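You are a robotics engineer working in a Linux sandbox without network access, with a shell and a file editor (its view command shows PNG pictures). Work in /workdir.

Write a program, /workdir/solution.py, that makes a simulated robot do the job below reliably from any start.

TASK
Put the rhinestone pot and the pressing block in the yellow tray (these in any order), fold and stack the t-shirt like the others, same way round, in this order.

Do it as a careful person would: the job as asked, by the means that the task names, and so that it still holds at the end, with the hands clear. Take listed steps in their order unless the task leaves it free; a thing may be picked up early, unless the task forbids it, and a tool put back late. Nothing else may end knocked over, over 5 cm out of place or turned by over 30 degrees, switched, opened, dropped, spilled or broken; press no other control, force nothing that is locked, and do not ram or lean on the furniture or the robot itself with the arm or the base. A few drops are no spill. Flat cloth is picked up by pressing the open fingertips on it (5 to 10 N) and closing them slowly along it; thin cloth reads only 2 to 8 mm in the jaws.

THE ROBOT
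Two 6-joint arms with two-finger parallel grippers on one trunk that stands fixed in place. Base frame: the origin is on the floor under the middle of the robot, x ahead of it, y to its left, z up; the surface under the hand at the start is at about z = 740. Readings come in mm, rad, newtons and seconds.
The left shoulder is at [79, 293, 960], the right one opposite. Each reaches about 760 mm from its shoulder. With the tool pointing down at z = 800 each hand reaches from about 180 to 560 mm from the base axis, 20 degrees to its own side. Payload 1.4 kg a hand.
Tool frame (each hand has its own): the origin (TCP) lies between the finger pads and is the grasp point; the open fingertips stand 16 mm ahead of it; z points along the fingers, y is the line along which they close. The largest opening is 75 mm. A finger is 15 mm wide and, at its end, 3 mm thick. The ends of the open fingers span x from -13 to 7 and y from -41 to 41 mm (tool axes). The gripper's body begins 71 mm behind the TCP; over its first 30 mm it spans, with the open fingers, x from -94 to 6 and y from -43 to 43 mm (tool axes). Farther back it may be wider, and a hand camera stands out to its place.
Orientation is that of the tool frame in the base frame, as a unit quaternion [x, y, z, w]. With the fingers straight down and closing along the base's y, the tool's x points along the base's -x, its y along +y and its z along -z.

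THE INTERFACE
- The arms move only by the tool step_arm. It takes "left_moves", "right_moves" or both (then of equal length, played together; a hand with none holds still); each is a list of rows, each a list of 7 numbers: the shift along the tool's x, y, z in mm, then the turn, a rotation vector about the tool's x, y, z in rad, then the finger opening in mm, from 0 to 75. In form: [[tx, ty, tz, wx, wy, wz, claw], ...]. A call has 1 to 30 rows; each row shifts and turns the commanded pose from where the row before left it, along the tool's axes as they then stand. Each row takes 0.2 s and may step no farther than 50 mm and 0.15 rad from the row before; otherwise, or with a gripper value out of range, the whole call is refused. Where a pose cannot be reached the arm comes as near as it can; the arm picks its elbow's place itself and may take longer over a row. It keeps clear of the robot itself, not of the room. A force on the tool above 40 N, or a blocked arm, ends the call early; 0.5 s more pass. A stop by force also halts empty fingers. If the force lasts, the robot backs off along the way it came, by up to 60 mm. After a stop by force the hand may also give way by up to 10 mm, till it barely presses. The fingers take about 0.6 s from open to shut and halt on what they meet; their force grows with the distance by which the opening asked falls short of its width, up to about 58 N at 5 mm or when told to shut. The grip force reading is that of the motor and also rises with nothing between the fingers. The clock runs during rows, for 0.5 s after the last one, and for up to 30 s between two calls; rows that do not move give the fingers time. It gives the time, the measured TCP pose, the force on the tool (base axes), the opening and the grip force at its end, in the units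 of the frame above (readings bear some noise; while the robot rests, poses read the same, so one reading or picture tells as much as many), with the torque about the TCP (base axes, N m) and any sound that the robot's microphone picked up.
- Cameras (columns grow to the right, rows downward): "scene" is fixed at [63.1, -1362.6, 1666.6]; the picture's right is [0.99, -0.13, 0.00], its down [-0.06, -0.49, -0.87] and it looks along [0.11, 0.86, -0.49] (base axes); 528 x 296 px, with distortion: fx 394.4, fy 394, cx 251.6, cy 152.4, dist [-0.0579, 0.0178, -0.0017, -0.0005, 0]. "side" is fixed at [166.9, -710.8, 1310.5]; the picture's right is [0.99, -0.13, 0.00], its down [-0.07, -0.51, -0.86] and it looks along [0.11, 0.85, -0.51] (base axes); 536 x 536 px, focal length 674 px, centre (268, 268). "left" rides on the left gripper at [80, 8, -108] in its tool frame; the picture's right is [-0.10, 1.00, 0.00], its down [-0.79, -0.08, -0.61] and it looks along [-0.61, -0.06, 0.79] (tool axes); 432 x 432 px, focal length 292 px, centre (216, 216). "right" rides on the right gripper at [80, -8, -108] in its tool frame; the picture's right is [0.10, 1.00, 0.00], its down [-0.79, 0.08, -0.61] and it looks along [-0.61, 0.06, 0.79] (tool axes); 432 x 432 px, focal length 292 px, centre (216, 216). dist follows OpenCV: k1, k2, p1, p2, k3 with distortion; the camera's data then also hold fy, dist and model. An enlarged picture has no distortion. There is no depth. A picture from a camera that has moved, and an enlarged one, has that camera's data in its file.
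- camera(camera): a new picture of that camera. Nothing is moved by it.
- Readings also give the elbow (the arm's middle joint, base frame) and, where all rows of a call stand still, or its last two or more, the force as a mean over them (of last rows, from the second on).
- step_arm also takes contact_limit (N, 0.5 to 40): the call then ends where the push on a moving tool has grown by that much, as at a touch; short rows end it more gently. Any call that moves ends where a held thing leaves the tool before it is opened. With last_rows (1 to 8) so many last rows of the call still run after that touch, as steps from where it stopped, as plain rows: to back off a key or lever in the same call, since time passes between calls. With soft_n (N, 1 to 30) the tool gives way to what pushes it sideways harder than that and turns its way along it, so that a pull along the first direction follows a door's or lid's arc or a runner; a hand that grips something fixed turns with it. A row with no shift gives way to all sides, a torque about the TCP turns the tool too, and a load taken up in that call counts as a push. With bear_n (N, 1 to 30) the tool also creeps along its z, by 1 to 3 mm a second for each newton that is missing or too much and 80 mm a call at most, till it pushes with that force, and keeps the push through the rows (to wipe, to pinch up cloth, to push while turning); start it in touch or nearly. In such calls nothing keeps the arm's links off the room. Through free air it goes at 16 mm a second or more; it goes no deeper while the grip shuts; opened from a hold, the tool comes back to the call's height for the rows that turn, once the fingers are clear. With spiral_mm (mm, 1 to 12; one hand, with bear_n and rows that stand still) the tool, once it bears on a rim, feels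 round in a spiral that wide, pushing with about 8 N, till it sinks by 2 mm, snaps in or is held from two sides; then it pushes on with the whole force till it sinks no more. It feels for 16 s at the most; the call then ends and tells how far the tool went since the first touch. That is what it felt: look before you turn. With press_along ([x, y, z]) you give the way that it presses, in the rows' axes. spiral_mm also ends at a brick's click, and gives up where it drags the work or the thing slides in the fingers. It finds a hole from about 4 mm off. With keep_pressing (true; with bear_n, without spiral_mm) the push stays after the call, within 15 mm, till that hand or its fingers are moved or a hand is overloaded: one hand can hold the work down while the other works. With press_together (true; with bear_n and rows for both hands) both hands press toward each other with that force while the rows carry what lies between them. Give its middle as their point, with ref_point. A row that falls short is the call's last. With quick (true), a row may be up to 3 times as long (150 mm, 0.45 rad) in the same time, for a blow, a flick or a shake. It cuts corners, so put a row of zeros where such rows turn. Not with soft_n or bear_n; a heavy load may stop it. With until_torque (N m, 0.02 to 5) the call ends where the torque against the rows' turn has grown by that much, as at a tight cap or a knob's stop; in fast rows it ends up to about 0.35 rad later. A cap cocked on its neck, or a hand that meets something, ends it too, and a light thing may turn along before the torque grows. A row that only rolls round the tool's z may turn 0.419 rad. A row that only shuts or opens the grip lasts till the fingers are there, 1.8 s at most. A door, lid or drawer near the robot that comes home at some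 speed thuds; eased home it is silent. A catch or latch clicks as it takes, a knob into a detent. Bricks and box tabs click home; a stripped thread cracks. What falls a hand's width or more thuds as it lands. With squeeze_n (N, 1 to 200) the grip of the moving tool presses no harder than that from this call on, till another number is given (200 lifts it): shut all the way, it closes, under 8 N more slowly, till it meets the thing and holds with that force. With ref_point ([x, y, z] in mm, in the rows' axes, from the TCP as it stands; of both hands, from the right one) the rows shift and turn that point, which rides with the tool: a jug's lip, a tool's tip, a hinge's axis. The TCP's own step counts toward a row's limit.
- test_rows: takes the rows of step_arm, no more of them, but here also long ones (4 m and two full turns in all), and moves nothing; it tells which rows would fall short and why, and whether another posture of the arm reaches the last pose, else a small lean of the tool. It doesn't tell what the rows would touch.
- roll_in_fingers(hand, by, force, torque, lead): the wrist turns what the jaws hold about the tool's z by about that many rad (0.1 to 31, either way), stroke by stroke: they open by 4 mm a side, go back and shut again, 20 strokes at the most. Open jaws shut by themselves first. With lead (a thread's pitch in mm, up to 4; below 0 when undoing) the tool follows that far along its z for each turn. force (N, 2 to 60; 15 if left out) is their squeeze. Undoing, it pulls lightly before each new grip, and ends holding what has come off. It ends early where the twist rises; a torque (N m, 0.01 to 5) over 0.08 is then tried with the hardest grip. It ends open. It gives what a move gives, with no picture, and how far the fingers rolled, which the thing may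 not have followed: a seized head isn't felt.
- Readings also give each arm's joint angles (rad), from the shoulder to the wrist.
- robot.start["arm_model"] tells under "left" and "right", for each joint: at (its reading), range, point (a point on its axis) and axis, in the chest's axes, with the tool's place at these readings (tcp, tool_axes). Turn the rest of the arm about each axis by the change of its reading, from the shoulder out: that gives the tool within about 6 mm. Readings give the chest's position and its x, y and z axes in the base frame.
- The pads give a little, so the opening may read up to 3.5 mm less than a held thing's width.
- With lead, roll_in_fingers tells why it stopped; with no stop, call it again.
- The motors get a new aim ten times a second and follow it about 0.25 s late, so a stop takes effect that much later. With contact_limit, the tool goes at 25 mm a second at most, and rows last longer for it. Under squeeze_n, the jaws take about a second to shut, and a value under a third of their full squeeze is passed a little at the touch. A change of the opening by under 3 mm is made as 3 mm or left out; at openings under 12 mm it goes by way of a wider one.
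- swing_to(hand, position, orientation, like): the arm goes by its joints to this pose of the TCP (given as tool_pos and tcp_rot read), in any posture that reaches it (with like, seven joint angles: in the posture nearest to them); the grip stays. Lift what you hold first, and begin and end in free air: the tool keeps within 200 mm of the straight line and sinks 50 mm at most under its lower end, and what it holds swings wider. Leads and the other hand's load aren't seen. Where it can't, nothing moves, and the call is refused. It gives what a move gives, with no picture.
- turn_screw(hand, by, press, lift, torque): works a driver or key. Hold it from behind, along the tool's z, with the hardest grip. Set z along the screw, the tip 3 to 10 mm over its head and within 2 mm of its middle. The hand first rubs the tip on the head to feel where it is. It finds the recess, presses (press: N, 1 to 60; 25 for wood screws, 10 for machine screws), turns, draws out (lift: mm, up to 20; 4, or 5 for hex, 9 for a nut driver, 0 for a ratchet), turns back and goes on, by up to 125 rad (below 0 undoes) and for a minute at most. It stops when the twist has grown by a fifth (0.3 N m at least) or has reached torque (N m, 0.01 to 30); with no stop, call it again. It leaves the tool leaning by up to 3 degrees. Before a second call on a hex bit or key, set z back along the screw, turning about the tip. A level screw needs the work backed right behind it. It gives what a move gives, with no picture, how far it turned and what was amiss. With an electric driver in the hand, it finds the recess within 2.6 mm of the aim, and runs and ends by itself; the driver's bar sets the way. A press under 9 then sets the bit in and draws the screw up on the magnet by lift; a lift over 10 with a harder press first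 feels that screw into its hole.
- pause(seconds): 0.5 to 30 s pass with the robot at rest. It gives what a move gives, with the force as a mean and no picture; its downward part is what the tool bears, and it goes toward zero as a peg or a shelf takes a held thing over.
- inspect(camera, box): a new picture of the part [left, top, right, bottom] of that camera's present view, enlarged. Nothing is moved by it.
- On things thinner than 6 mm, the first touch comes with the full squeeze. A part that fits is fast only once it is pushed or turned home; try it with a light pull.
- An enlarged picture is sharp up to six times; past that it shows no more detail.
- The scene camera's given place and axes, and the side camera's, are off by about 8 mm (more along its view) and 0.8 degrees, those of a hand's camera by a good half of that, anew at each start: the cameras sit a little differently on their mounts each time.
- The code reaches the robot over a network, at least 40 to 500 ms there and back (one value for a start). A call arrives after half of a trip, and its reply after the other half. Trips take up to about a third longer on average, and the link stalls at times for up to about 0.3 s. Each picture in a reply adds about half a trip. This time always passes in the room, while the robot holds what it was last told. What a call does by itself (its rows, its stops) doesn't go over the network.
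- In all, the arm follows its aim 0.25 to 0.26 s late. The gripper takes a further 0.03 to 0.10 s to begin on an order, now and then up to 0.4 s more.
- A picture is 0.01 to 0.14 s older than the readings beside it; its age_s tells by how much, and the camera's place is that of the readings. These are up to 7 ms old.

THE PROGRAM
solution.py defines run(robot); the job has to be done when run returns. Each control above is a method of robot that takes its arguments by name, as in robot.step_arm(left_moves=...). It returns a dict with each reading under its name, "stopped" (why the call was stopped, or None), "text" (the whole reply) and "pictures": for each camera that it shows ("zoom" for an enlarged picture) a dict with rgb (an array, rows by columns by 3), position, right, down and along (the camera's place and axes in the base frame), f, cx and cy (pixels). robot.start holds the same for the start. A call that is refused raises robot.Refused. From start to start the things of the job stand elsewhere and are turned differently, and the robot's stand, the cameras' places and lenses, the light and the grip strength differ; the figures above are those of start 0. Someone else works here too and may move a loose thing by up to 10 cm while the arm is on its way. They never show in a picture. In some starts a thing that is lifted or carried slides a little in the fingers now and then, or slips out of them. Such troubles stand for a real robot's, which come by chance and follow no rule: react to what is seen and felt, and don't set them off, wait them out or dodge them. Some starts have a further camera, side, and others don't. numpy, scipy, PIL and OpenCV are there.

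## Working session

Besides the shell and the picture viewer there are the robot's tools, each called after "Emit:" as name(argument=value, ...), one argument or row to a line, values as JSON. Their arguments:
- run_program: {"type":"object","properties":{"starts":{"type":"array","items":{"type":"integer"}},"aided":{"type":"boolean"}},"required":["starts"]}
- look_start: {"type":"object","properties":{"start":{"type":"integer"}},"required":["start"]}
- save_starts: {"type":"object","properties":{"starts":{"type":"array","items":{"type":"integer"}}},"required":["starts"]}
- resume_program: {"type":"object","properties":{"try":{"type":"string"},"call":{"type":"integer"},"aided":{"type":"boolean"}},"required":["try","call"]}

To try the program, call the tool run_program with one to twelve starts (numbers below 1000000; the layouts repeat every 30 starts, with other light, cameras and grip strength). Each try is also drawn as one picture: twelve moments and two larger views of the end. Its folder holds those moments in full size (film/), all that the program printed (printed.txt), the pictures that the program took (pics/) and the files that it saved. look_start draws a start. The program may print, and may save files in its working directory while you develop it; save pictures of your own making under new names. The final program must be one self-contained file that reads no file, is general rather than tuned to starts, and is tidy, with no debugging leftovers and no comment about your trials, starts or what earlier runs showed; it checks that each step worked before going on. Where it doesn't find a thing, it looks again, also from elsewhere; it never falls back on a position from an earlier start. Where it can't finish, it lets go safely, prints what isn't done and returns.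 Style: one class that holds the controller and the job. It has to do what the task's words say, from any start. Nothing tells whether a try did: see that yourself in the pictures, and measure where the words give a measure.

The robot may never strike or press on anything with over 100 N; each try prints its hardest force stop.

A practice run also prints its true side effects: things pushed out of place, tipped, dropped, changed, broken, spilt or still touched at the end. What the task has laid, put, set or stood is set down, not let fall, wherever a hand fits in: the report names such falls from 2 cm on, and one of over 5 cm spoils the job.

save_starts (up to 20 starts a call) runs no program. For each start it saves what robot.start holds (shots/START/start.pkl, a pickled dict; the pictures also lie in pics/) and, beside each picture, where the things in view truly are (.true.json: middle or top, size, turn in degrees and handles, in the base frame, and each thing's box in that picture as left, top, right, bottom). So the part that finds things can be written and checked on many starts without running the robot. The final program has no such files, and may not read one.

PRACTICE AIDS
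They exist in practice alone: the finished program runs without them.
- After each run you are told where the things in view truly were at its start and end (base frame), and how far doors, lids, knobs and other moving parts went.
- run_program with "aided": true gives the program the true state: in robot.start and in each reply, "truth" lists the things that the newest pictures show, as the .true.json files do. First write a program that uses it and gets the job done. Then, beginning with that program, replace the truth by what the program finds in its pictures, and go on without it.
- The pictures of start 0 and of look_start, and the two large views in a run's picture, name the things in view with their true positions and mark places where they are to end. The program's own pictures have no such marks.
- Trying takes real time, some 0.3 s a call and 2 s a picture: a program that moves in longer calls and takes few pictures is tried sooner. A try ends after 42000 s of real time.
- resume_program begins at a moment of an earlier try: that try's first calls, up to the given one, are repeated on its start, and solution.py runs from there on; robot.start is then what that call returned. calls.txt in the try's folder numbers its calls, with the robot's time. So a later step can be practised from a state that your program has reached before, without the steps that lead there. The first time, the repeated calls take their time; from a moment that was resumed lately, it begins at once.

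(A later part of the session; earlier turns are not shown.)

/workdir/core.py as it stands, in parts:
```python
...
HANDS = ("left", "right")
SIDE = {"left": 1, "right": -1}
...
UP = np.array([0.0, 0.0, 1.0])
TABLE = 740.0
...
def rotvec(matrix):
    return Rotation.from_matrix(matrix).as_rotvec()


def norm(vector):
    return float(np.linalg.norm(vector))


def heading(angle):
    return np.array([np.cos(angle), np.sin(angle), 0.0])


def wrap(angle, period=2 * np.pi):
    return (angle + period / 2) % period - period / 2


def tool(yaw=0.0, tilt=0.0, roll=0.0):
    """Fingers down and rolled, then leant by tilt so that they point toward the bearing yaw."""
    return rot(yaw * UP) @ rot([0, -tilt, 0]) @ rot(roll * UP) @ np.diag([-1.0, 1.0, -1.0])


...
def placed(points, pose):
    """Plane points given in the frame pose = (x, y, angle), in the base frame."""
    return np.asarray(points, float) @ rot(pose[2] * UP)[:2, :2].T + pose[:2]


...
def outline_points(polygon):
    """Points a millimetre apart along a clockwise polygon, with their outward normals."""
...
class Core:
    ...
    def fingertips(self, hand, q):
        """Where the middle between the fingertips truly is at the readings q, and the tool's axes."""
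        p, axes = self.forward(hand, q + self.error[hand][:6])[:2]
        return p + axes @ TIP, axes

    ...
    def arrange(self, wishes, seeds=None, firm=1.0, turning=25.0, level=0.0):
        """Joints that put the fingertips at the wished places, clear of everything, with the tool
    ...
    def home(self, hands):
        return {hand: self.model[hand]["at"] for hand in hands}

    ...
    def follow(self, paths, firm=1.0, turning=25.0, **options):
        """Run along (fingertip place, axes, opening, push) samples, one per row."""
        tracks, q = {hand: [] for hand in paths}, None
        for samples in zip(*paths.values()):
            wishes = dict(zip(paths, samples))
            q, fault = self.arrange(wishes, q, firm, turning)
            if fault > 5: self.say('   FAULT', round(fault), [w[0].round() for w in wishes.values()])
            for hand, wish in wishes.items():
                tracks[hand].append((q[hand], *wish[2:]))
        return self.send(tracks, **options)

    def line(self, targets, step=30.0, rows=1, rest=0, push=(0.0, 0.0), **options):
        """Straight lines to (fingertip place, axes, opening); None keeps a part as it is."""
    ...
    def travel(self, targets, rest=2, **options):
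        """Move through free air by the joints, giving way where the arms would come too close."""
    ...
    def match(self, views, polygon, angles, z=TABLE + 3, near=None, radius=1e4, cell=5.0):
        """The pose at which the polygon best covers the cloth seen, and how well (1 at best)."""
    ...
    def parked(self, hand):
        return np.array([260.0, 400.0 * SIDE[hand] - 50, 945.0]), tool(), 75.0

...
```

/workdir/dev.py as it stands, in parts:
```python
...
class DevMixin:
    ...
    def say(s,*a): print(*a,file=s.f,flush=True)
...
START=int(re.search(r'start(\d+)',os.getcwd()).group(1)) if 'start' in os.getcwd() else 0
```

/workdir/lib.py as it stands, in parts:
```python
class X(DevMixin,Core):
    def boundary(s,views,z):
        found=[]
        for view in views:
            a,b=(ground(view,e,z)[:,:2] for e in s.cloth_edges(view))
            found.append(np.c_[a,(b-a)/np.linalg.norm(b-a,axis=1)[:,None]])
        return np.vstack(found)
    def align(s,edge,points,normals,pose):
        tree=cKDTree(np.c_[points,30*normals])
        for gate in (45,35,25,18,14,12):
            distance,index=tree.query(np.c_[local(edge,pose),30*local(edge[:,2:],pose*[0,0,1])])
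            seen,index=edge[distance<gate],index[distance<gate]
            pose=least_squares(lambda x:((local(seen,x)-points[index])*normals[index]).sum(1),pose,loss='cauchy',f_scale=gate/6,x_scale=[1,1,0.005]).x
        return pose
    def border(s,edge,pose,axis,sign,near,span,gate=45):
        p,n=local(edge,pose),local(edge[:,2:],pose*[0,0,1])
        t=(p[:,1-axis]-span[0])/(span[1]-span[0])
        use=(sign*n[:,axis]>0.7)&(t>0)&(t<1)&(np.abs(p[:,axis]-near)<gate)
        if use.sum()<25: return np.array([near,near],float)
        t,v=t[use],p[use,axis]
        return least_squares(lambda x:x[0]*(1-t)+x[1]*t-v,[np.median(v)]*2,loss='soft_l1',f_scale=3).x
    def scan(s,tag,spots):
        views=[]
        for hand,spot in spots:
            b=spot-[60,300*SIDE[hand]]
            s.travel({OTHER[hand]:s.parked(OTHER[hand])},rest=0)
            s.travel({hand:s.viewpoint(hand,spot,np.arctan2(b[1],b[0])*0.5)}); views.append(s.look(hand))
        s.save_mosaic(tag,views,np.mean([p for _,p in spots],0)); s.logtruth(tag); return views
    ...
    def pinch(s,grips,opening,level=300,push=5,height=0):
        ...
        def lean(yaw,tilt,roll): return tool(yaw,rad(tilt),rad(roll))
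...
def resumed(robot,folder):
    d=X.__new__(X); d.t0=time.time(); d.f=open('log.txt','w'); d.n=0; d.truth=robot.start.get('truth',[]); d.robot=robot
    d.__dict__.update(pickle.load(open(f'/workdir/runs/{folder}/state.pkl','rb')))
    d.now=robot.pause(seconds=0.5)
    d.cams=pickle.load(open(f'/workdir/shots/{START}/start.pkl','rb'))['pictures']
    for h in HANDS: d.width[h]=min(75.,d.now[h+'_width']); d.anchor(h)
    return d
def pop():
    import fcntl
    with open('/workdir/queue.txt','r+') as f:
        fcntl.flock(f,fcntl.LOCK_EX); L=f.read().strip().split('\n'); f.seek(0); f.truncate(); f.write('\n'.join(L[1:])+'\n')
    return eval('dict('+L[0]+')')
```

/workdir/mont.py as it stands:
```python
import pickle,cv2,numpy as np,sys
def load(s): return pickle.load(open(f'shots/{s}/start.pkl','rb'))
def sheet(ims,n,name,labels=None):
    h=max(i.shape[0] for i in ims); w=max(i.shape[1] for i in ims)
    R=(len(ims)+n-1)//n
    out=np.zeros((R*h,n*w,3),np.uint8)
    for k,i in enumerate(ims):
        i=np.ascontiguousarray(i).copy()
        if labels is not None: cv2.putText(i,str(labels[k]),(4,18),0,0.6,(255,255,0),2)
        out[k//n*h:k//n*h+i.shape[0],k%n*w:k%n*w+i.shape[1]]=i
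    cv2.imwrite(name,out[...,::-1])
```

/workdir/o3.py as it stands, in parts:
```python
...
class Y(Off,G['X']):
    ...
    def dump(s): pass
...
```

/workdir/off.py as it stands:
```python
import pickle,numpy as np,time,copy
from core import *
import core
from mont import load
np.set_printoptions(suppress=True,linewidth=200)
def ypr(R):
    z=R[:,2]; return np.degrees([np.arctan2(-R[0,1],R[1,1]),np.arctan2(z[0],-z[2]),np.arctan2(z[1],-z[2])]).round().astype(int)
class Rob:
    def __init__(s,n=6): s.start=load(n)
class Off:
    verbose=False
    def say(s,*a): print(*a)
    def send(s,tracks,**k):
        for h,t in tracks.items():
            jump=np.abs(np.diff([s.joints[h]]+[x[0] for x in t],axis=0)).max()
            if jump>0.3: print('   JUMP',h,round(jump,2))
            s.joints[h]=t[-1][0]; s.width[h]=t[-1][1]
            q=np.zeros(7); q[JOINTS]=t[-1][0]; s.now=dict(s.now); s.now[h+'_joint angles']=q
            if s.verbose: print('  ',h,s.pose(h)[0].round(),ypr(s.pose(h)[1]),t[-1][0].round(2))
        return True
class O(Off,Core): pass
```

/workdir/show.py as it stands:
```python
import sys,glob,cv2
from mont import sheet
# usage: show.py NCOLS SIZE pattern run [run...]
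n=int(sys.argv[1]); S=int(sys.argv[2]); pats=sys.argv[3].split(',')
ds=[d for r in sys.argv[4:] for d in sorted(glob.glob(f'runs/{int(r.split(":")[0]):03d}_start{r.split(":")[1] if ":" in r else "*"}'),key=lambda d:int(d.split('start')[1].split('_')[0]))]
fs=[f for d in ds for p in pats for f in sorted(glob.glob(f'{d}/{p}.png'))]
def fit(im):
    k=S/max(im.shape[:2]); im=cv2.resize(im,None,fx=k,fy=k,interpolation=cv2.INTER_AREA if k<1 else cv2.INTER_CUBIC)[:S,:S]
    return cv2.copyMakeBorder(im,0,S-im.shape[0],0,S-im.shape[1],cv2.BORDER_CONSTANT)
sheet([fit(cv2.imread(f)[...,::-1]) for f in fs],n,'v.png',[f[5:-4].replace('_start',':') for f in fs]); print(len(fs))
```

View /workdir/v.png

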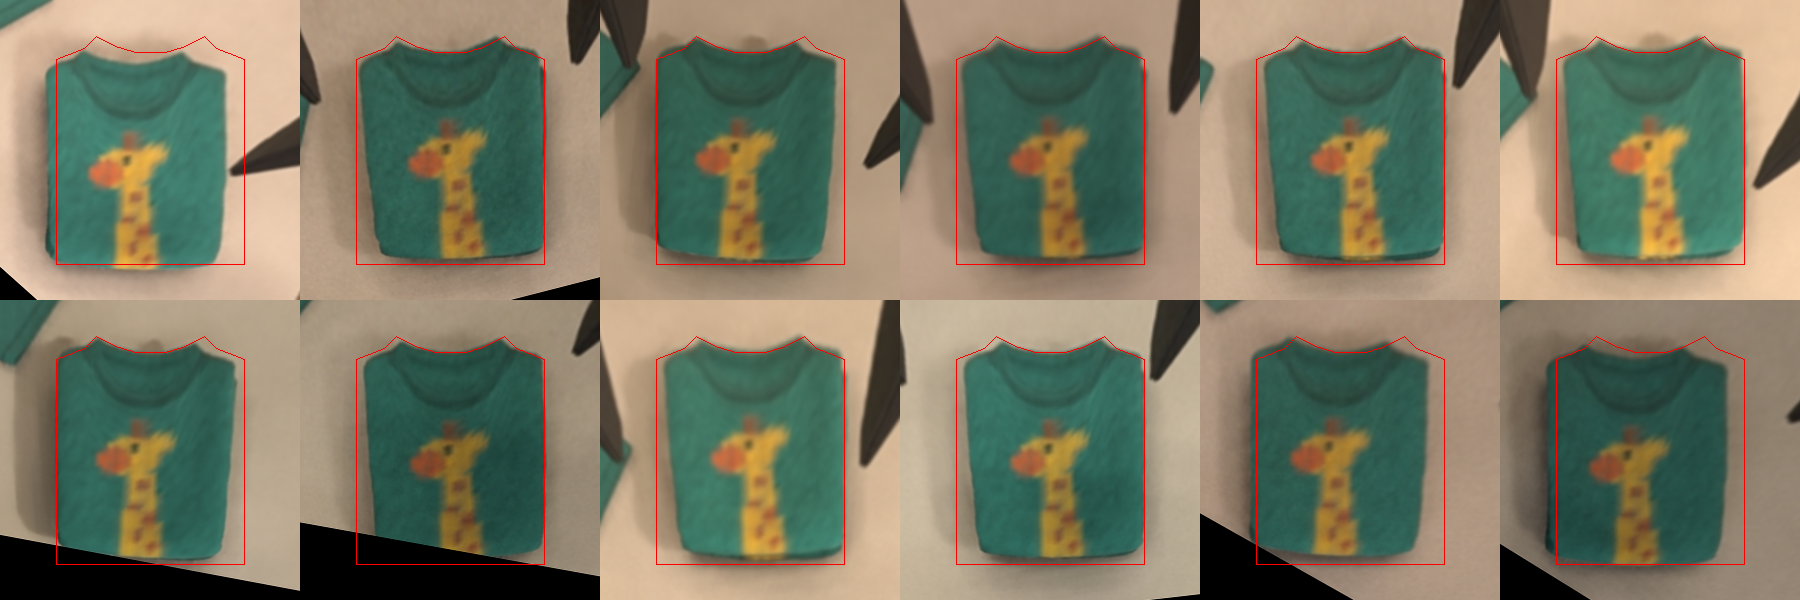

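```bash
cd /workdir && cat lay.py; python3 - <<'E'
import glob,json,numpy as np,re,pickle
P={}
for f in glob.glob('runs/*/v*.pkl'):
    st=int(re.search(r'start(\d+)',f).group(1))%30
    if st in P or int(f[5:8])>11 or int(re.search(r'/v(\d+)',f).group(1))>11: continue
    try: t=pickle.load(open(f,'rb')).get('truth',[])
    except Exception: continue
    t=[x for x in t if x['name'].startswith('folded') and x['centre'][2]>765]
    if t: P[st]=(*t[0]['centre'][:2],t[0]['yaw']+90)
for f in glob.glob('shots/*/pics/*.true.json'):
    st=int(f.split('/')[1])%30; t=json.load(open(f)); t=t if isinstance(t,list) else next(v for v in t.values() if isinstance(v,list))
    t=[x for x in t if x['name'].startswith('folded') and 'centre' in x and x['centre'][2]>765]
    if t and st not in P: P[st]=(*t[0]['centre'][:2],t[0]['yaw']+90)
for s,(x,y,a) in sorted(P.items()): print(s,x,y,a,'straight->x',round(x-np.tan(np.radians(a))*(-225-y)))
pickle.dump(P,open('piles.pkl','wb'))
E
```

```text
import json,glob,os,numpy as np
from mont import load
for s in range(30):
    T={}
    for f in glob.glob(f'shots/{s}/pics/*.true.json'):
        for t in json.load(open(f))['things']:
            if 'centre' in t: T[t['name']]=t
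    c=T['teal t-shirt']['centre']; x0=c[0]-231; cy=c[1]
    st=load(s); sc=st['pictures']['scene']
    r=lambda n:(int(T[n]['centre'][0]-x0),int(T[n]['centre'][1]-cy),int(T[n]['yaw'])) if n in T else None
    print(s,int(x0),int(cy),'side' if 'side' in st['pictures'] else '    ','tray',r('yellow tray'),'pot',r('rhinestone pot'),'blk',r('pressing block'),'cam',np.round(sc['position']).astype(int),np.round(sc['along'],2),[n for n in T if n not in('teal t-shirt','yellow tray','rhinestone pot','pressing block')])
0 419.0 -584.0 28.0 straight->x 228
1 472.0 -455.0 -16.0 straight->x 538
2 494.0 -527.0 -7.0 straight->x 531
3 509.0 -414.0 -6.0 straight->x 529
4 416.0 -431.0 -7.0 straight->x 441
5 439.0 -488.0 -4.0 straight->x 457
6 470.0 -454.0 24.0 straight->x 368
7 474.0 -576.0 22.0 straight->x 332
9 393.0 -489.0 2.0 straight->x 384
10 455.0 -500.0 4.0 straight->x 436
12 460.0 -515.0 -4.0 straight->x 480
13 502.0 -451.0 -10.0 straight->x 542
14 446.0 -502.0 18.0 straight->x 356
16 519.0 -469.0 -6.0 straight->x 545
19 491.0 -462.0 11.0 straight->x 445
20 373.0 -548.0 21.0 straight->x 249
21 494.0 -537.0 -3.0 straight->x 510
25 457.0 -516.0 -1.0 straight->x 462
26 404.0 -428.0 9.0 straight->x 372
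```

```bash
cd /workdir && cat > a3.py <<'E'
from off import *
d=O(Rob()); d.travel({'left':d.parked('left')})
def tr(tag,p,R):
    q,f=d.arrange({'right':(np.array(p,float),R)},d.home(['right']),level=300); a=d.fingertips('right',q['right'])[1]
    print(tag,p,'fault',round(f),'dev',round(np.degrees(norm(rotvec(R.T@a)))),ypr(a),q['right'].round(2))
for pose in ((474,-576,22),(419,-584,28),(519,-469,-6),(494,-537,-3),(472,-455,-16),(490,-225,20),(435,-225,-9),(340,-225,-3),(430,-225,8)):
    P=np.r_[pose[:2],rad(pose[2])]; print(pose)
    tr(' in   ',[*placed([0,-95],P).round(),748],tool(P[2]-np.pi/2,rad(0)))
    tr(' back1',[*placed([0,95],P).round(),748],tool(P[2]-np.pi/2,rad(35)))
    tr(' back2',[*placed([0,95],P).round(),748],tool(P[2]+np.pi/2,rad(-25)))
E
python3 a3.py
```

```text
(474, -576, 22)
 in    [np.float64(510.0), np.float64(-664.0), 748] fault 1 dev 20 [-66   9 -19] [-0.66  1.41  0.4   1.02  1.73  0.46]
 back1 [np.float64(438.0), np.float64(-488.0), 748] fault 0 dev 0 [-68  15 -33] [-0.34  0.62  2.03  0.06  2.02  0.75]
 back2 [np.float64(438.0), np.float64(-488.0), 748] fault 0 dev 11 [101   6 -26] [-0.2   0.7   2.01  0.24  2.   -2.01]
(419, -584, 28)
 in    [np.float64(464.0), np.float64(-668.0), 748] fault 1 dev 12 [-62   6 -11] [-0.74  1.4   0.4   1.14  1.64  0.33]
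 back1 [np.float64(374.0), np.float64(-500.0), 748] fault 0 dev 0 [-62  18 -32] [-0.46  0.46  2.34 -0.18  1.91  0.54]
 back2 [np.float64(374.0), np.float64(-500.0), 748] fault 1 dev 20 [ 98   4 -29] [-0.25  0.59  2.27  0.07  2.04 -2.01]
(519, -469, -6)
 in    [np.float64(509.0), np.float64(-563.0), 748] fault 0 dev 3 [-97   0  -3] [-0.59  1.4   0.4   1.32  1.61  1.1 ]
 back1 [np.float64(529.0), np.float64(-375.0), 748] fault 0 dev 0 [-96  -4 -35] [-0.01  1.05  1.16  1.    2.18  1.69]
 back2 [np.float64(529.0), np.float64(-375.0), 748] fault 0 dev 0 [ 84  -3 -25] [ 0.08  1.13  1.1   0.99  2.   -1.37]
(494, -537, -3)
 in    [np.float64(489.0), np.float64(-632.0), 748] fault 1 dev 12 [-92   0 -12] [-0.66  1.4   0.4   1.21  1.74  0.93]
 back1 [np.float64(499.0), np.float64(-442.0), 748] fault 0 dev 0 [-93  -2 -35] [-0.16  0.9   1.45  0.71  2.18  1.44]
 back2 [np.float64(499.0), np.float64(-442.0), 748] fault 0 dev 0 [ 87  -1 -25] [-0.06  0.96  1.44  0.73  2.01 -1.58]
(472, -455, -16)
 in    [np.float64(446.0), np.float64(-546.0), 748] fault 0 dev 0 [-106    0    0] [-0.65  0.99  1.24  0.92  1.57  1.2 ]
 back1 [np.float64(498.0), np.float64(-364.0), 748] fault 0 dev 0 [-106  -11  -34] [0.01 1.01 1.24 1.09 2.15 1.92]
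 back2 [np.float64(498.0), np.float64(-364.0), 748] fault 0 dev 0 [ 74  -7 -24] [ 0.1   1.11  1.15  1.06  1.97 -1.16]
(490, -225, 20)
 in    [np.float64(522.0), np.float64(-314.0), 748] fault 0 dev 0 [-70   0   0] [-0.11  1.02  1.17  0.95  1.57  1.11]
 back1 [np.float64(458.0), np.float64(-136.0), 748] fault 0 dev 0 [-70  13 -33] [0.55 0.92 1.41 0.95 2.17 1.82]
 back2 [np.float64(458.0), np.float64(-136.0), 748] fault 0 dev 0 [110   9 -24] [ 0.65  1.01  1.34  0.92  1.99 -1.24]
(435, -225, -9)
 in    [np.float64(420.0), np.float64(-319.0), 748] fault 0 dev 0 [-99   0   0] [-0.17  0.62  1.94  0.59  1.57  1.56]
 back1 [np.float64(450.0), np.float64(-131.0), 748] fault 0 dev 17 [-84   3 -26] [0.5  0.92 1.37 1.04 1.99 2.01]
 back2 [np.float64(450.0), np.float64(-131.0), 748] fault 0 dev 0 [ 81  -4 -25] [ 0.6   1.3   0.77  1.38  1.88 -0.76]
(340, -225, -3)
 in    [np.float64(335.0), np.float64(-320.0), 748] fault 0 dev 0 [-93   0   0] [-0.22  0.4   2.31  0.43  1.57  1.4 ]
 back1 [np.float64(345.0), np.float64(-130.0), 748] fault 1 dev 20 [-77   6 -23] [0.64 0.62 1.94 0.76 1.95 2.01]
 back2 [np.float64(345.0), np.float64(-130.0), 748] fault 0 dev 0 [ 87  -1 -25] [ 0.77  0.92  1.54  1.01  1.86 -0.7 ]
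(430, -225, 8)
 in    [np.float64(443.0), np.float64(-319.0), 748] fault 0 dev 0 [-82   0   0] [-0.15  0.72  1.75  0.67  1.57  1.28]
 back1 [np.float64(417.0), np.float64(-131.0), 748] fault 0 dev 5 [-78   8 -32] [0.59 0.85 1.53 0.98 2.09 2.01]
 back2 [np.float64(417.0), np.float64(-131.0), 748] fault 0 dev 0 [ 98   4 -25] [ 0.69  1.02  1.34  1.02  1.94 -0.98]
```

```bash
cd /workdir && cat > t.py <<'E'
HALF=np.array([(-112,84),(-40,91),(95,92),(103,66),(113,54),(103,35),(98,15)])
FOLDED=np.vstack([HALF,HALF[::-1]*[1,-1]])
PILE_TOP=782.
class Z(X):
    def peek(s,tag,hand,spot):
        return s.scan(tag,[(hand,np.array(spot,float))])[0]
    def rim(s,view,low,high):
        near,far=s.boundary([view],low),s.boundary([view],high)
        return np.where((((far[:,:2]-view['position'][:2])*far[:,2:]).sum(1)>0)[:,None],far,near)
    def find_pile(s,near,radius,angle=0.):
        view=s.peek('pile','right',near)
        pose,score=s.match([view],FOLDED,angle+rad(np.arange(-40,41,5)),z=770,near=near,radius=radius)
        pose=s.align(s.rim(view,748,772),*outline_points(FOLDED),pose)
        s.say('  PILE',pose[:2].round(),np.degrees(pose[2]).round(),round(score,2),[(x['centre'][:2],x['yaw']+90) for x in s.truth if x['name'].startswith('folded')])
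        return pose
    def shove(s,pile,goal,side):
        h='right'; chord=goal-pile[:2]
        turn=2*wrap(np.arctan2(chord[1],chord[0])-side*np.pi/2-pile[2])
        ts=np.linspace(0,1,int(norm(chord)/14)+2)
        angles=pile[2]+turn*ts
        way=np.cumsum([heading(a+side*np.pi/2)[:2] for a in (angles[1:]+angles[:-1])/2],0)
        way=np.vstack([[0,0],way*norm(chord)/norm(way[-1])])+pile[:2]
        offset=side*np.clip(120**2*turn/norm(chord),-45,45)
        def at(k,gap,z): return np.r_[placed([offset,-side*(103+gap)],np.r_[way[k],angles[k]]),z],tool(angles[k]-side*np.pi/2,rad(8 if side>0 else 25))
        s.say('  shove',turn,offset)
        s.level=300
        s.travel({h:(*at(0,25,860),75.)},rest=0)
        s.line({h:(*at(0,25,751),None)},step=20,rest=1)
        s.line({h:(*at(0,0,751),None)},step=10); s.shot('touch',at=pile[:2],r=220)
        s.follow({h:[(*at(k,0,751),75.,0.) for k in [*range(1,len(ts)),-1]]}); s.shot('pushed',at=goal,r=220)
        s.line({h:(*at(-1,25,755),None)},step=15)
        s.line({h:(*at(-1,30,880),None)})
        s.level=0
        return np.r_[goal,angles[-1]]
    def find_packet(s,tag,guess,z=TABLE):
        edge=s.rim(s.peek(tag,'right',guess[:2]),z+4,z+12)
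        edge=edge[np.linalg.norm(edge[:,:2]-guess[:2],axis=1)<185]
        turn=np.angle(np.sum(((edge[:,2]+1j*edge[:,3])*np.exp(-1j*guess[2]))**4))/4
        pose=guess+[0,0,turn]
        for gate in (70,35):
            left,right=(s.border(edge,pose,1,k,90*k,(-85,75),gate) for k in (1,-1)); fold,collar=(s.border(edge,pose,0,k,105*k,(-70,70),gate) for k in (-1,1))
            c=(left+right)/2
            pose=np.r_[placed([(fold.mean()+collar.mean())/2,c.mean()],pose),pose[2]+0.5*(c[1]-c[0])/160-0.5*(fold[1]-fold[0])/140]
        s.say('  PACKET',tag,pose[:2].round(),np.degrees(pose[2]).round(),'left',left.round(),'right',right.round(),'fold',fold.round(),'collar',collar.round())
        return pose,dict(left=left,right=right,fold=fold,collar=collar)
    def spin(s,packet,goal,turn,push=4):
        h='right'; a0=rad(32)-turn/2; z=TABLE+8
        s.travel({h:(np.r_[packet[:2],TABLE+80],tool(a0),75.)},rest=0)
        s.line({h:(np.r_[packet[:2],TABLE+25],None,None)},step=20,rest=1)
        s.line({h:(np.r_[packet[:2],z],None,None)},rows=4,rest=1,push=(0,push))
        s.follow({h:[(np.r_[packet[:2]+(goal-packet[:2])*t,z],tool(a0+turn*t),75.,push) for t in np.arange(1,29)/28]})
        s.line({h:(s.goal(h)[0]+70*UP,None,None)},step=15)
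    def stack(s,packet,size,pile,V):
        opening=50; th=packet[2]+np.pi; fold=size['fold']; edge=dict(left=size['right'][0]+22,right=size['left'][0]-22)
        length=size['collar'].mean()-fold.mean()+5
        grips={h:(placed([np.interp(edge[h],[-70,70],fold)+opening/2-8,edge[h]],packet),tool(th-SIDE[h]*np.pi/2,rad(30))) for h in HANDS}
        s.pinch(grips,opening); s.shot('grip',at=packet[:2],r=260)
        half=norm(s.pose('left')[0]-s.pose('right')[0])/2+2; middle=(s.pose('left')[0]+s.pose('right')[0])[:2]/2
        here=np.r_[middle,th]; s.say('  half',half,'length',length)
        def go(pose,u,z,lean,**o): s.line({h:(np.r_[placed([u,SIDE[h]*half],pose),z],tool(pose[2]-SIDE[h]*np.pi/2,rad(lean[h])),None) for h in HANDS},**o)
        even=dict(left=30,right=30); far=dict(left=50,right=15); top=PILE_TOP
        go(here,-30,TABLE+100,even); go(here,-90,TABLE+190,even); go(here,-110,top+length+25,even)
        go(pile,125,top+length+25,far,rest=1); s.shot('over',at=pile[:2],r=260)
        go(pile,110,top+length-20,far,step=20); go(pile,-10,top+130,far,step=20); s.shot('lay',at=pile[:2],r=260)
        go(pile,-85,top+55,dict(left=42,right=20),step=20); go(pile,-108,top+20,dict(left=40,right=25),step=15,rest=1); s.shot('laid',at=pile[:2],r=260)
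        s.line({h:(None,None,30.0) for h in HANDS})
        s.line({h:(s.goal(h)[0]+15*UP-20*heading(pile[2])-45*s.goal(h)[1][:,2],None,None) for h in HANDS},step=25)
        s.line({h:(s.goal(h)[0]+60*UP,None,None) for h in HANDS})
        for h in HANDS: s.travel({h:s.parked(h)},rest=0)
def run(robot):
    d=resumed(robot,f'011_start{START}'); d.__class__=Z; V=pop(); d.say(os.getcwd(),V); d.level=0
    packet,size=d.find_packet('half',np.r_[placed([103,0],d.packet),d.packet[2]])
    goal=np.array([440.,0]); d.spin(packet,goal,-np.pi-packet[2]-rad(20))
    home=d.find_pile(d.pile[:2],150)
    pile=d.shove(home,np.array([480.,-235]),1)
    pile=d.find_pile(pile[:2],70,pile[2])
    packet,size=d.find_packet('spun',np.r_[goal,np.pi])
    d.travel({h:d.parked(h) for h in HANDS},rest=0)
    d.stack(packet,size,pile,V)
    d.find_packet('stacked',pile,PILE_TOP)
    d.shove(pile,home[:2],-1)
    d.find_packet('end',home,PILE_TOP)
E
sed -i 's/q, fault = self.arrange(wishes, q, firm, turning)/q, fault = self.arrange(wishes, q, firm, turning, getattr(self, "level", 0))/' core.py
cat core.py dev.py lib.py t.py > solution.py; printf 'a=1\n' > queue.txt
cat > o3.py <<'E'
import os,sys,pickle
os.makedirs('/tmp/start6',exist_ok=True)
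src=open('solution.py').read()
from off import Off,Rob,np
R=Rob(); st=pickle.load(open('runs/011_start13/state.pkl','rb'))
os.chdir('/tmp/start6'); G={}; exec(src,G)
class Y(Off,G['Z']):
    def shot(s,*a,**k): pass
d=Y(R); d.__dict__.update(st); d.verbose=True; A=np.array
d.spin(A([498,-47,-0.07]),A([440.,0]),-3.45)
p=d.shove(d.pile,A([480.,-235]),1); print(p)
d.travel({h:d.parked(h) for h in G['HANDS']})
d.stack(A([440,0,np.pi]),dict(left=A([90,90]),right=A([-90,-90]),fold=A([-105,-105]),collar=A([105,105])),p,{})
d.travel({h:d.parked(h) for h in G['HANDS']})
d.shove(p,d.pile[:2],-1)
E
python3 o3.py
```

```text
   right [498. -47. 820.] [131   0   0] [ 0.6   1.04  0.84  1.24  1.55 -1.72]
   right [498. -47. 765.] [131   0   0] [ 0.6   1.1   0.95  1.07  1.55 -1.72]
   right [498. -47. 748.] [131   0   0] [ 0.6   1.12  0.97  1.03  1.55 -1.72]
   right [440.   0. 748.] [-67   0   0] [0.58 1.01 1.2  0.91 1.55 1.71]
   right [440.  -0. 818.] [-67   0   0] [0.58 0.91 1.1  1.12 1.55 1.71]
  shove 0.5520695124107728 36.61520476824069
   right [ 516. -583.  860.] [-100    4  -11] [-0.59  1.18  0.4   1.37  1.68  1.12]
   right [ 516. -583.  751.] [-100   -2  -11] [-0.57  1.4   0.4   1.25  1.73  1.13]
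   right [ 520. -559.  751.] [-100   -1   -8] [-0.54  1.35  0.49  1.23  1.68  1.16]
   right [ 552. -317.  751.] [-68   3  -7] [-0.07  1.08  1.02  0.96  1.68  1.09]
   right [ 561. -340.  755.] [-68   3  -7] [-0.11  1.14  0.9   1.02  1.68  1.04]
   right [ 563. -345.  880.] [-68   4 -10] [-0.1   1.13  0.42  1.49  1.71  1.04]
[ 480.         -235.            0.37753659]
   left [260. 350. 945.] [0 0 0] [-0.22 -0.1   2.    1.23  1.54 -0.24]
   right [ 260. -450.  945.] [0 0 0] [-0.56  0.05  1.85  1.22  1.55 -0.6 ]
   left [528.  68. 805.] [-90   0 -30] [ 0.35  0.97  1.05  0.91  1.06 -1.19]
   right [528. -68. 805.] [90  0 30] [ 0.36  0.98  1.04  0.9   1.06 -1.2 ]
   left [528.  68. 757.] [-90   0 -30] [ 0.35  1.04  1.12  0.77  1.06 -1.19]
   right [528. -68. 757.] [90  0 30] [ 0.36  1.05  1.11  0.76  1.06 -1.2 ]
   left [528.  68. 747.] [-90   0 -30] [ 0.35  1.06  1.13  0.75  1.06 -1.19]
   right [528. -68. 747.] [90  0 30] [ 0.36  1.06  1.12  0.74  1.06 -1.2 ]
   left [528.  68. 747.] [-90   0 -30] [ 0.35  1.06  1.13  0.75  1.06 -1.19]
   right [528. -68. 747.] [90  0 30] [ 0.36  1.06  1.12  0.74  1.06 -1.2 ]
  half 69.99983359466887 length 215.0
   left [498.  70. 840.] [-90   0 -30] [ 0.36  0.8   1.23  0.89  1.06 -1.17]
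   right [498. -70. 840.] [90  0 30] [ 0.38  0.8   1.22  0.89  1.07 -1.18]
   left [438.  70. 930.] [-90   0 -30] [ 0.42  0.5   1.36  1.04  1.07 -1.11]
   right [438. -70. 930.] [90  0 30] [ 0.43  0.51  1.35  1.03  1.08 -1.12]
   left [ 418.   70. 1022.] [-90   0 -30] [ 0.44  0.47  1.04  1.38  1.08 -1.09]
   right [ 418.  -70. 1022.] [90  0 30] [ 0.45  0.47  1.03  1.37  1.09 -1.1 ]
   left [ 570. -124. 1022.] [-65  37 -56] [ 0.58  1.03  0.4   0.74  1.12 -0.37]
   right [ 617. -254. 1008.] [110  21  17] [ 0.07  0.91  0.4   1.42  1.3  -1.87]
   left [ 556. -129.  977.] [-67  29 -51] [ 0.61  1.08  0.4   0.79  1.12 -0.4 ]
   right [ 607. -260.  977.] [111  16  16] [ 0.06  0.96  0.4   1.47  1.3  -1.9 ]
   left [ 445. -174.  912.] [-68  24 -48] [ 0.81  0.75  1.24  0.31  1.26 -0.28]
   right [ 497. -304.  912.] [111  -6  14] [-0.02  0.73  1.03  1.47  1.32 -2.01]
   left [ 375. -201.  837.] [-68  18 -40] [ 0.96  0.83  1.32  0.26  1.4  -0.19]
   right [ 427. -331.  837.] [106  -6  16] [-0.11  0.53  1.65  1.08  1.29 -2.01]
   left [ 354. -210.  802.] [-68  17 -38] [ 1.01  0.89  1.34  0.22  1.43 -0.16]
   right [ 405. -340.  802.] [103  -7  18] [-0.16  0.55  1.78  0.97  1.26 -2.01]
   left [ 354. -210.  802.] [-68  17 -38] [ 1.01  0.89  1.34  0.22  1.43 -0.16]
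   right [ 405. -340.  802.] [103  -7  18] [-0.16  0.55  1.78  0.97  1.26 -2.01]
   left [ 325. -190.  851.] [-68  17 -38] [ 1.04  0.69  1.48  0.27  1.45 -0.14]
   right [ 392. -361.  859.] [100  -7  17] [-0.22  0.43  1.72  1.15  1.29 -2.01]
   left [ 325. -190.  911.] [-68  17 -38] [ 1.04  0.63  1.34  0.47  1.45 -0.14]
   right [ 392. -361.  919.] [100  -7  17] [-0.22  0.38  1.54  1.38  1.29 -2.01]
   left [260. 350. 945.] [0 0 0] [-0.22 -0.1   2.    1.23  1.54 -0.24]
   right [ 260. -450.  945.] [0 0 0] [-0.56  0.05  1.85  1.22  1.55 -0.6 ]
   left [260. 350. 945.] [0 0 0] [-0.22 -0.1   2.    1.23  1.54 -0.24]
   right [ 260. -450.  945.] [0 0 0] [-0.56  0.05  1.85  1.22  1.55 -0.6 ]
  shove -0.5520695124107728 36.61520476824069
   right [ 467. -103.  860.] [112 -10  23] [ 0.36  0.76  1.19  1.18  1.12 -1.62]
   right [ 467. -103.  751.] [112 -10  23] [ 0.36  0.91  1.38  0.84  1.12 -1.62]
   right [ 476. -126.  751.] [112 -10  23] [ 0.31  0.92  1.36  0.87  1.12 -1.69]
   right [ 556. -356.  751.] [80  5 25] [-0.19  1.11  0.98  1.04  1.12 -1.63]
   right [ 560. -331.  755.] [80  5 25] [-0.14  1.1   0.99  1.02  1.12 -1.57]
   right [ 561. -326.  880.] [80  5 25] [-0.13  1.05  0.58  1.47  1.12 -1.56]
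```

```bash
cd /workdir && sed -i 's/rad(8 if side>0 else 25))/rad(-5 if side>0 else -25))/; s/np.array(\[480.,-235\])/np.array([495.,-240])/' t.py && cat core.py dev.py lib.py t.py > solution.py && python3 o3.py | grep -A7 shove
```

```text
  shove 0.5520695124107728 36.61520476824069
   right [ 515. -583.  860.] [-102   10   -2] [-0.66  1.2   0.4   1.37  1.47  1.1 ]
   FAULT 22 [array([ 516., -583.,  824.])]
   FAULT 21 [array([ 516., -583.,  805.])]
   FAULT 21 [array([ 516., -583.,  787.])]
   FAULT 21 [array([ 516., -583.,  769.])]
   FAULT 21 [array([ 516., -583.,  751.])]
   FAULT 21 [array([ 516., -583.,  751.])]
--
  shove -0.5520695124107728 36.61520476824069
   right [ 467. -103.  860.] [112  10 -23] [ 0.69  0.95  0.99  1.32  1.96 -1.26]
   right [ 467. -103.  751.] [112  10 -23] [ 0.69  1.11  1.13  1.02  1.96 -1.26]
   right [ 476. -126.  751.] [112  10 -23] [ 0.64  1.07  1.21  0.96  1.97 -1.32]
   right [ 556. -356.  751.] [ 80  -5 -25] [ 0.11  1.38  0.59  1.28  1.97 -1.3 ]
   right [ 560. -331.  755.] [ 81  -4 -24] [ 0.15  1.46  0.4   1.4   1.96 -1.27]
   right [ 560. -327.  880.] [ 92   1 -24] [ 0.17  1.13  0.57  1.49  1.97 -1.45]
```

Emit:
resume_program(
  try="011_start13",
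  call=78,
  aided=true,
)

```text
start 13: the program ran to its end; ended at 355 s after 64 calls; force stops 0; side effects: tee pile was pushed out of place; picture: runs/016_start13/film.png
truly, at the start (base frame, mm): rhinestone pot middle [338.0, 358.0, 756.0], turned -160.0 degrees; yellow tray top [537.0, 268.0, 744.0], turned -90.0 degrees; pressing block middle [410.0, 357.0, 753.0], turned 80.0 degrees; teal t-shirt middle [493.0, -70.0, 742.0], its own corners (two of the hem, then the upper outer ends) [[262.0, -237.0, 742.0], [262.0, 96.0, 742.0], [608.0, 182.0, 743.0], [608.0, -322.0, 743.0]], the middle of its top edge [696.0, -70.0, 742.0], 100% lying open; yellow tray middle [537.0, 268.0, 752.0], turned -90.0 degrees
truly, at the end (base frame, mm): rhinestone pot middle [338.0, 358.0, 756.0], turned -160.0 degrees; yellow tray top [537.0, 268.0, 744.0], turned -90.0 degrees; pressing block middle [410.0, 357.0, 753.0], turned 80.0 degrees; teal t-shirt middle [467.0, -435.0, 797.0], its own corners (two of the hem, then the upper outer ends) [[565.0, -417.0, 791.0], [515.0, -493.0, 778.0], [525.0, -443.0, 795.0], [526.0, -475.0, 779.0]], the middle of its top edge [579.0, -477.0, 778.0], 28% lying open; folded teal t-shirt middle [500.0, -442.0, 771.0], turned -112.0 degrees; folded teal t-shirt middle [520.0, -355.0, 750.0], turned -93.0 degrees; yellow tray middle [537.0, 268.0, 752.0], turned -90.0 degrees
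```

```bash
cd /workdir && grep -hE "shove|PILE|PACKET|FAULT|TEXT|half|stack" runs/016_start13/log.txt | cut -c1-170; python3 show.py 6 300 's*,t*' 16
```

```text
  TRUTH half [490.0, -43.0, 755.0] [[600, -70, 751], [580, -7, 747], [521, -68, 750], [522, -15, 757]] [602.0, -54.0, 742.0] top 791.0 open 0.27
  PACKET half [497. -45.] -3.0 left [86. 96.] right [-87. -94.] fold [-99. -98.] collar [104.  93.]
  PILE [ 493. -457.] -10.0 0.66 [([502.0, -451.0], -10.0), ([510.0, -465.0], -13.0)]
  shove 0.3369333166684356 22.378068554739368
[170s c235.7] shove r p[ 490 -585  863] err[-1  1  3] ypr[-100    7    0] F[-1.5  2  -0.4] w75.0 g0.1 
[172s c238.7] shove r p[ 496 -588  756] err[ 4 -2  5] ypr[-102    1   -2] F[-1   0.6  0.6] w75.0 g0.1 
[173s c240.4] shove r p[ 497 -566  754] err[ 1 -4  3] ypr[-101    1    3] F[-0.1 -0.1  0.4] w75.0 g0.1 
[181s c245.9] shove r p[ 531 -342  743] err[-3 -3 -8] ypr[-81  -2   4] F[ 2.8 -1.7 -0.9] w75.0 g0.0 
[184s c248.1] shove r p[ 544 -364  762] err[ 7 -1  7] ypr[-82   1   5] F[-2.6  0.5  0.1] w75.0 g0.2 
[186s c250.2] shove r p[ 537 -368  872] err[-0 -1 -8] ypr[-83   0   2] F[-0.1 -0.8 -0.5] w75.0 g0.1 
  PILE [ 491. -248.] 14.0 0.65 [([496.0, -244.0], 13.0), ([509.0, -238.0], 11.0)]
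  PACKET spun [440.   0.] 169.0 left [87. 99.] right [ -90. -102.] fold [-109. -102.] collar [110. 115.]
  half 65.18536861735987 length 222.89798241551097
[727s c310.2] stack l p[ 374 -211  807] err[ 4 -0  5] ypr[-76  12 -40] F[ 0.3 -0.1  0.9] w30.2 g0.0 
[727s c310.2] stack r p[ 402 -334  802] err[ 0  3 -0] ypr[101  -5  23] F[0  0.2 0.6] w30.2 g0.0 
[752s c311.9] stack l p[ 348 -189  849] err[ 4 -2 -3] ypr[-76  12 -40] F[ 0.3 -1.3  0.3] w30.2 g0.1 
[752s c311.9] stack r p[ 389 -356  855] err[ 3  2 -3] ypr[98 -4 20] F[ 0   0  -0.7] w30.2 g0.1 
[757s c313.7] stack l p[ 348 -191  909] err[ 4 -4 -3] ypr[-76  12 -40] F[-0.1 -0.1 -1.1] w30.2 g0.0 
[757s c313.7] stack r p[ 387 -358  916] err[ 1  1 -3] ypr[98 -5 20] F[ 0.5  0.8 -0.6] w30.2 g0.1 
[760s c318.5] stack l p[266 348 943] err[ 6 -2 -2] ypr[-1  0  0] F[0.5 1.1 0.1] w75.0 g0.1 
[763s c322.2] stack r p[ 261 -448  943] err[ 1  2 -2] ypr[2 0 1] F[ 0.9 -1.1  0.3] w74.5 g0.1 
  TRUTH stacked [463.0, -251.0, 797.0] [[534, -182, 786], [536, -274, 788], [515, -225, 794], [536, -253, 785]] [581.0, -226.0, 783.0] top 824.0 open 0.29
  PACKET stacked [ 466. -253.] 10.0 left [ 85. 103.] right [ -85. -102.] fold [-106. -106.] collar [106. 106.]
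  shove -0.4660156014911845 32.1089697951867
[771s c332.8] shove r p[ 491 -114  861] err[-1  1  1] ypr[103   7 -23] F[-2.2 -1.7  0.4] w74.5 g0.0 
[773s c335.4] shove r p[ 491 -114  753] err[-0  1  2] ypr[104   6 -24] F[-0.4  0   1.3] w74.5 g0.1 
[774s c337.0] shove r p[ 494 -135  747] err[-3  5 -4] ypr[104   6 -24] F[ 1.3  2.4 -0.8] w74.5 g0.3 
[815s c342.2] shove r p[ 550 -363  765] err[ 3  1 14] ypr[ 78  -5 -25] F[-3.4  0.1  3.1] w74.5 g0.1 
[832s c344.4] shove r p[ 553 -349  766] err[  1 -10  11] ypr[ 78  -5 -26] F[-2.7 -2.3  1.7] w74.5 g0.1 
[842s c346.6] shove r p[ 548 -335  873] err[-5 -0 -6] ypr[ 88  -2 -23] F[2.9 0.4 0.5] w74.5 g0.0 
  PACKET end [ 467. -436.] -26.0 left [90. 90.] right [-106. -107.] fold [ -99. -111.] collar [102. 108.]
14
```

View /workdir/v.png

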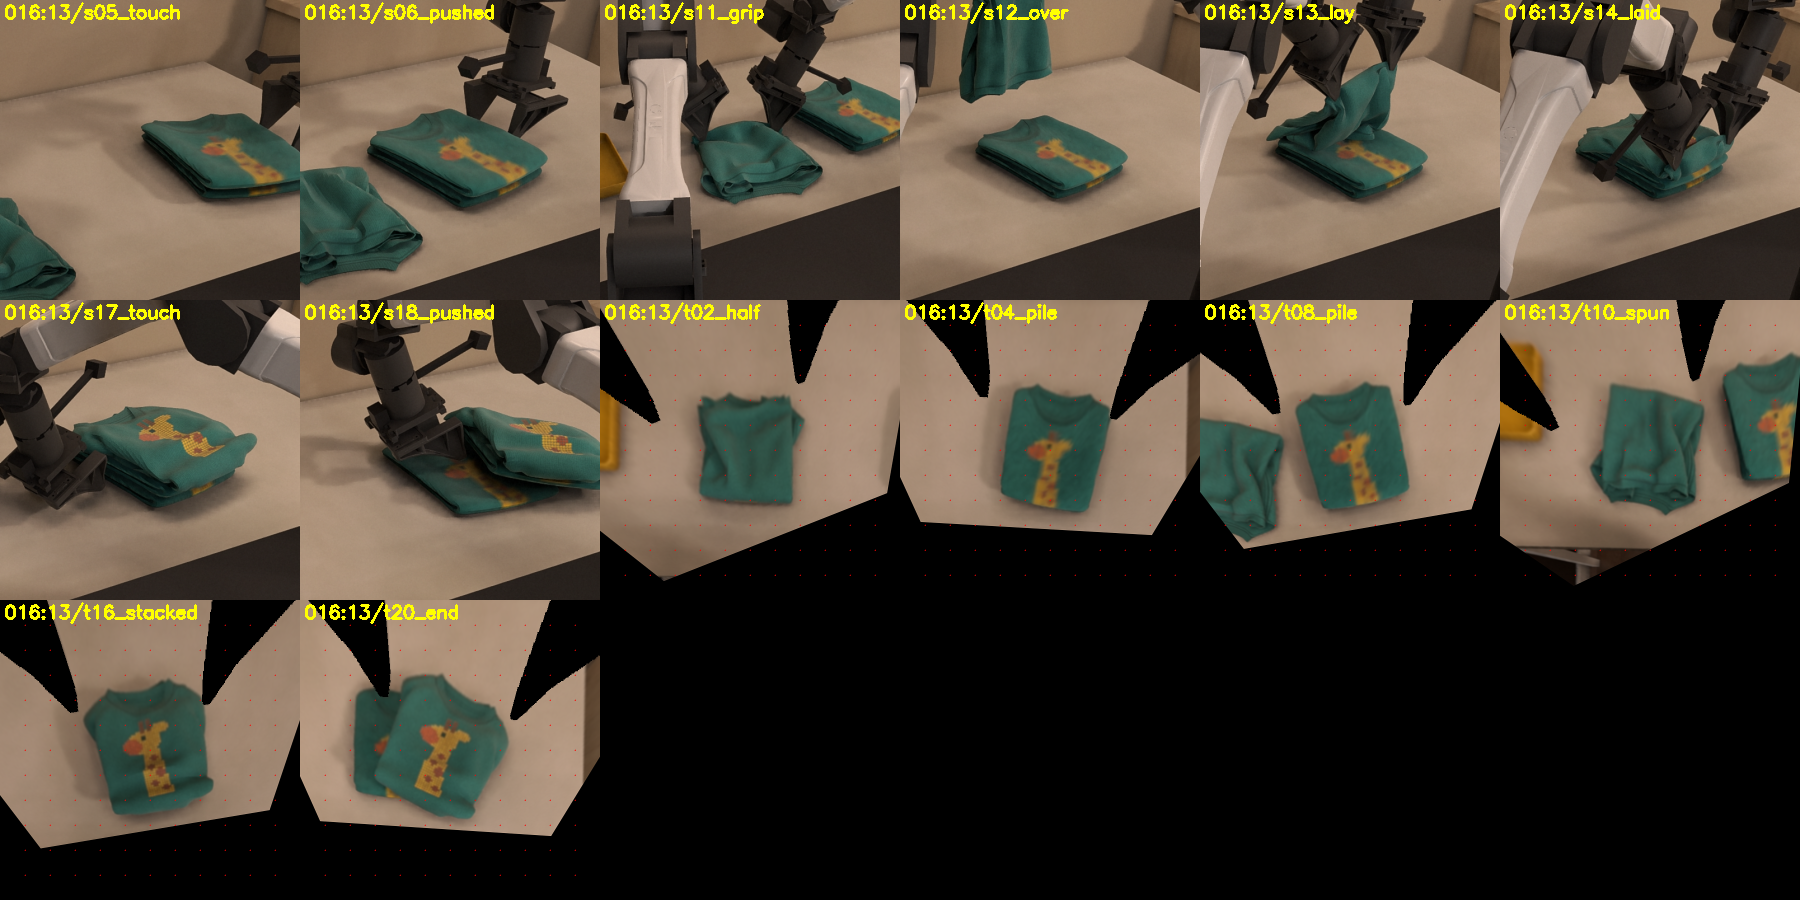

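```bash
cd /workdir && cat > a4.py <<'E'
import pickle,glob,json,numpy as np,cv2
from mont import load,sheet
np.set_printoptions(suppress=True,linewidth=200,precision=2)
crops=[];rows={}
for s in range(40):
    try: st=load(s)
    except Exception: continue
    f=glob.glob(f'shots/{s}/pics/*left.true.json')[0]; T=json.load(open(f))['things']
    rgb=st['pictures']['left']['rgb'].astype(float)
    g=rgb.reshape(-1,3); sat=(g.max(1)-g.min(1))/(g.max(1)+1); ok=(sat<0.42)&(g[:,0]>=g[:,1]-4)&(g[:,1]>0.6*np.percentile(g[:,1],90))
    white=np.median(g[ok],0)
    for t in T:
        if 'centre' not in t or t['name'] not in('rhinestone pot','pressing block','yellow tray'): continue
        b=t.get('box') or t.get('picture_box'); 
        if b is None: print(t); raise SystemExit
        cx,cy=int((b[0]+b[2])/2),int((b[1]+b[3])/2)
        if not(30<cx<402 and 30<cy<190): continue
        if t['name']!='yellow tray' and s<24: crops.append(cv2.resize(rgb[cy-30:cy+30,cx-30:cx+30].astype(np.uint8),(150,150),interpolation=cv2.INTER_CUBIC))
        p=rgb[cy-14:cy+14,cx-14:cx+14].reshape(-1,3) if t['name']=='rhinestone pot' else rgb[cy-3:cy+3,cx-3:cx+3].reshape(-1,3)
        c=np.median(p[np.argsort(p.sum(1))[:len(p)//5]],0) if t['name']=='rhinestone pot' else np.median(p,0)
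        c=c/white; rows.setdefault(t['name'],[]).append([c[0],c[1]/c[0],c[2]/c[0]])
    rows.setdefault('white',[]).append(white)
for k,v in rows.items(): print(k,len(v),np.percentile(v,[0,10,50,90,100],axis=0).T)
sheet(crops[:36],12,'v.png',['']*36)
E
python3 a4.py
```

```text
{'name': 'rhinestone pot', 'centre': [247.0, 198.0, 756.0], 'size': [42.0, 42.0, 33.0], 'yaw': -102.0, 'tilt': 0, 'foot_top_z': [740.0, 773.0]}
```

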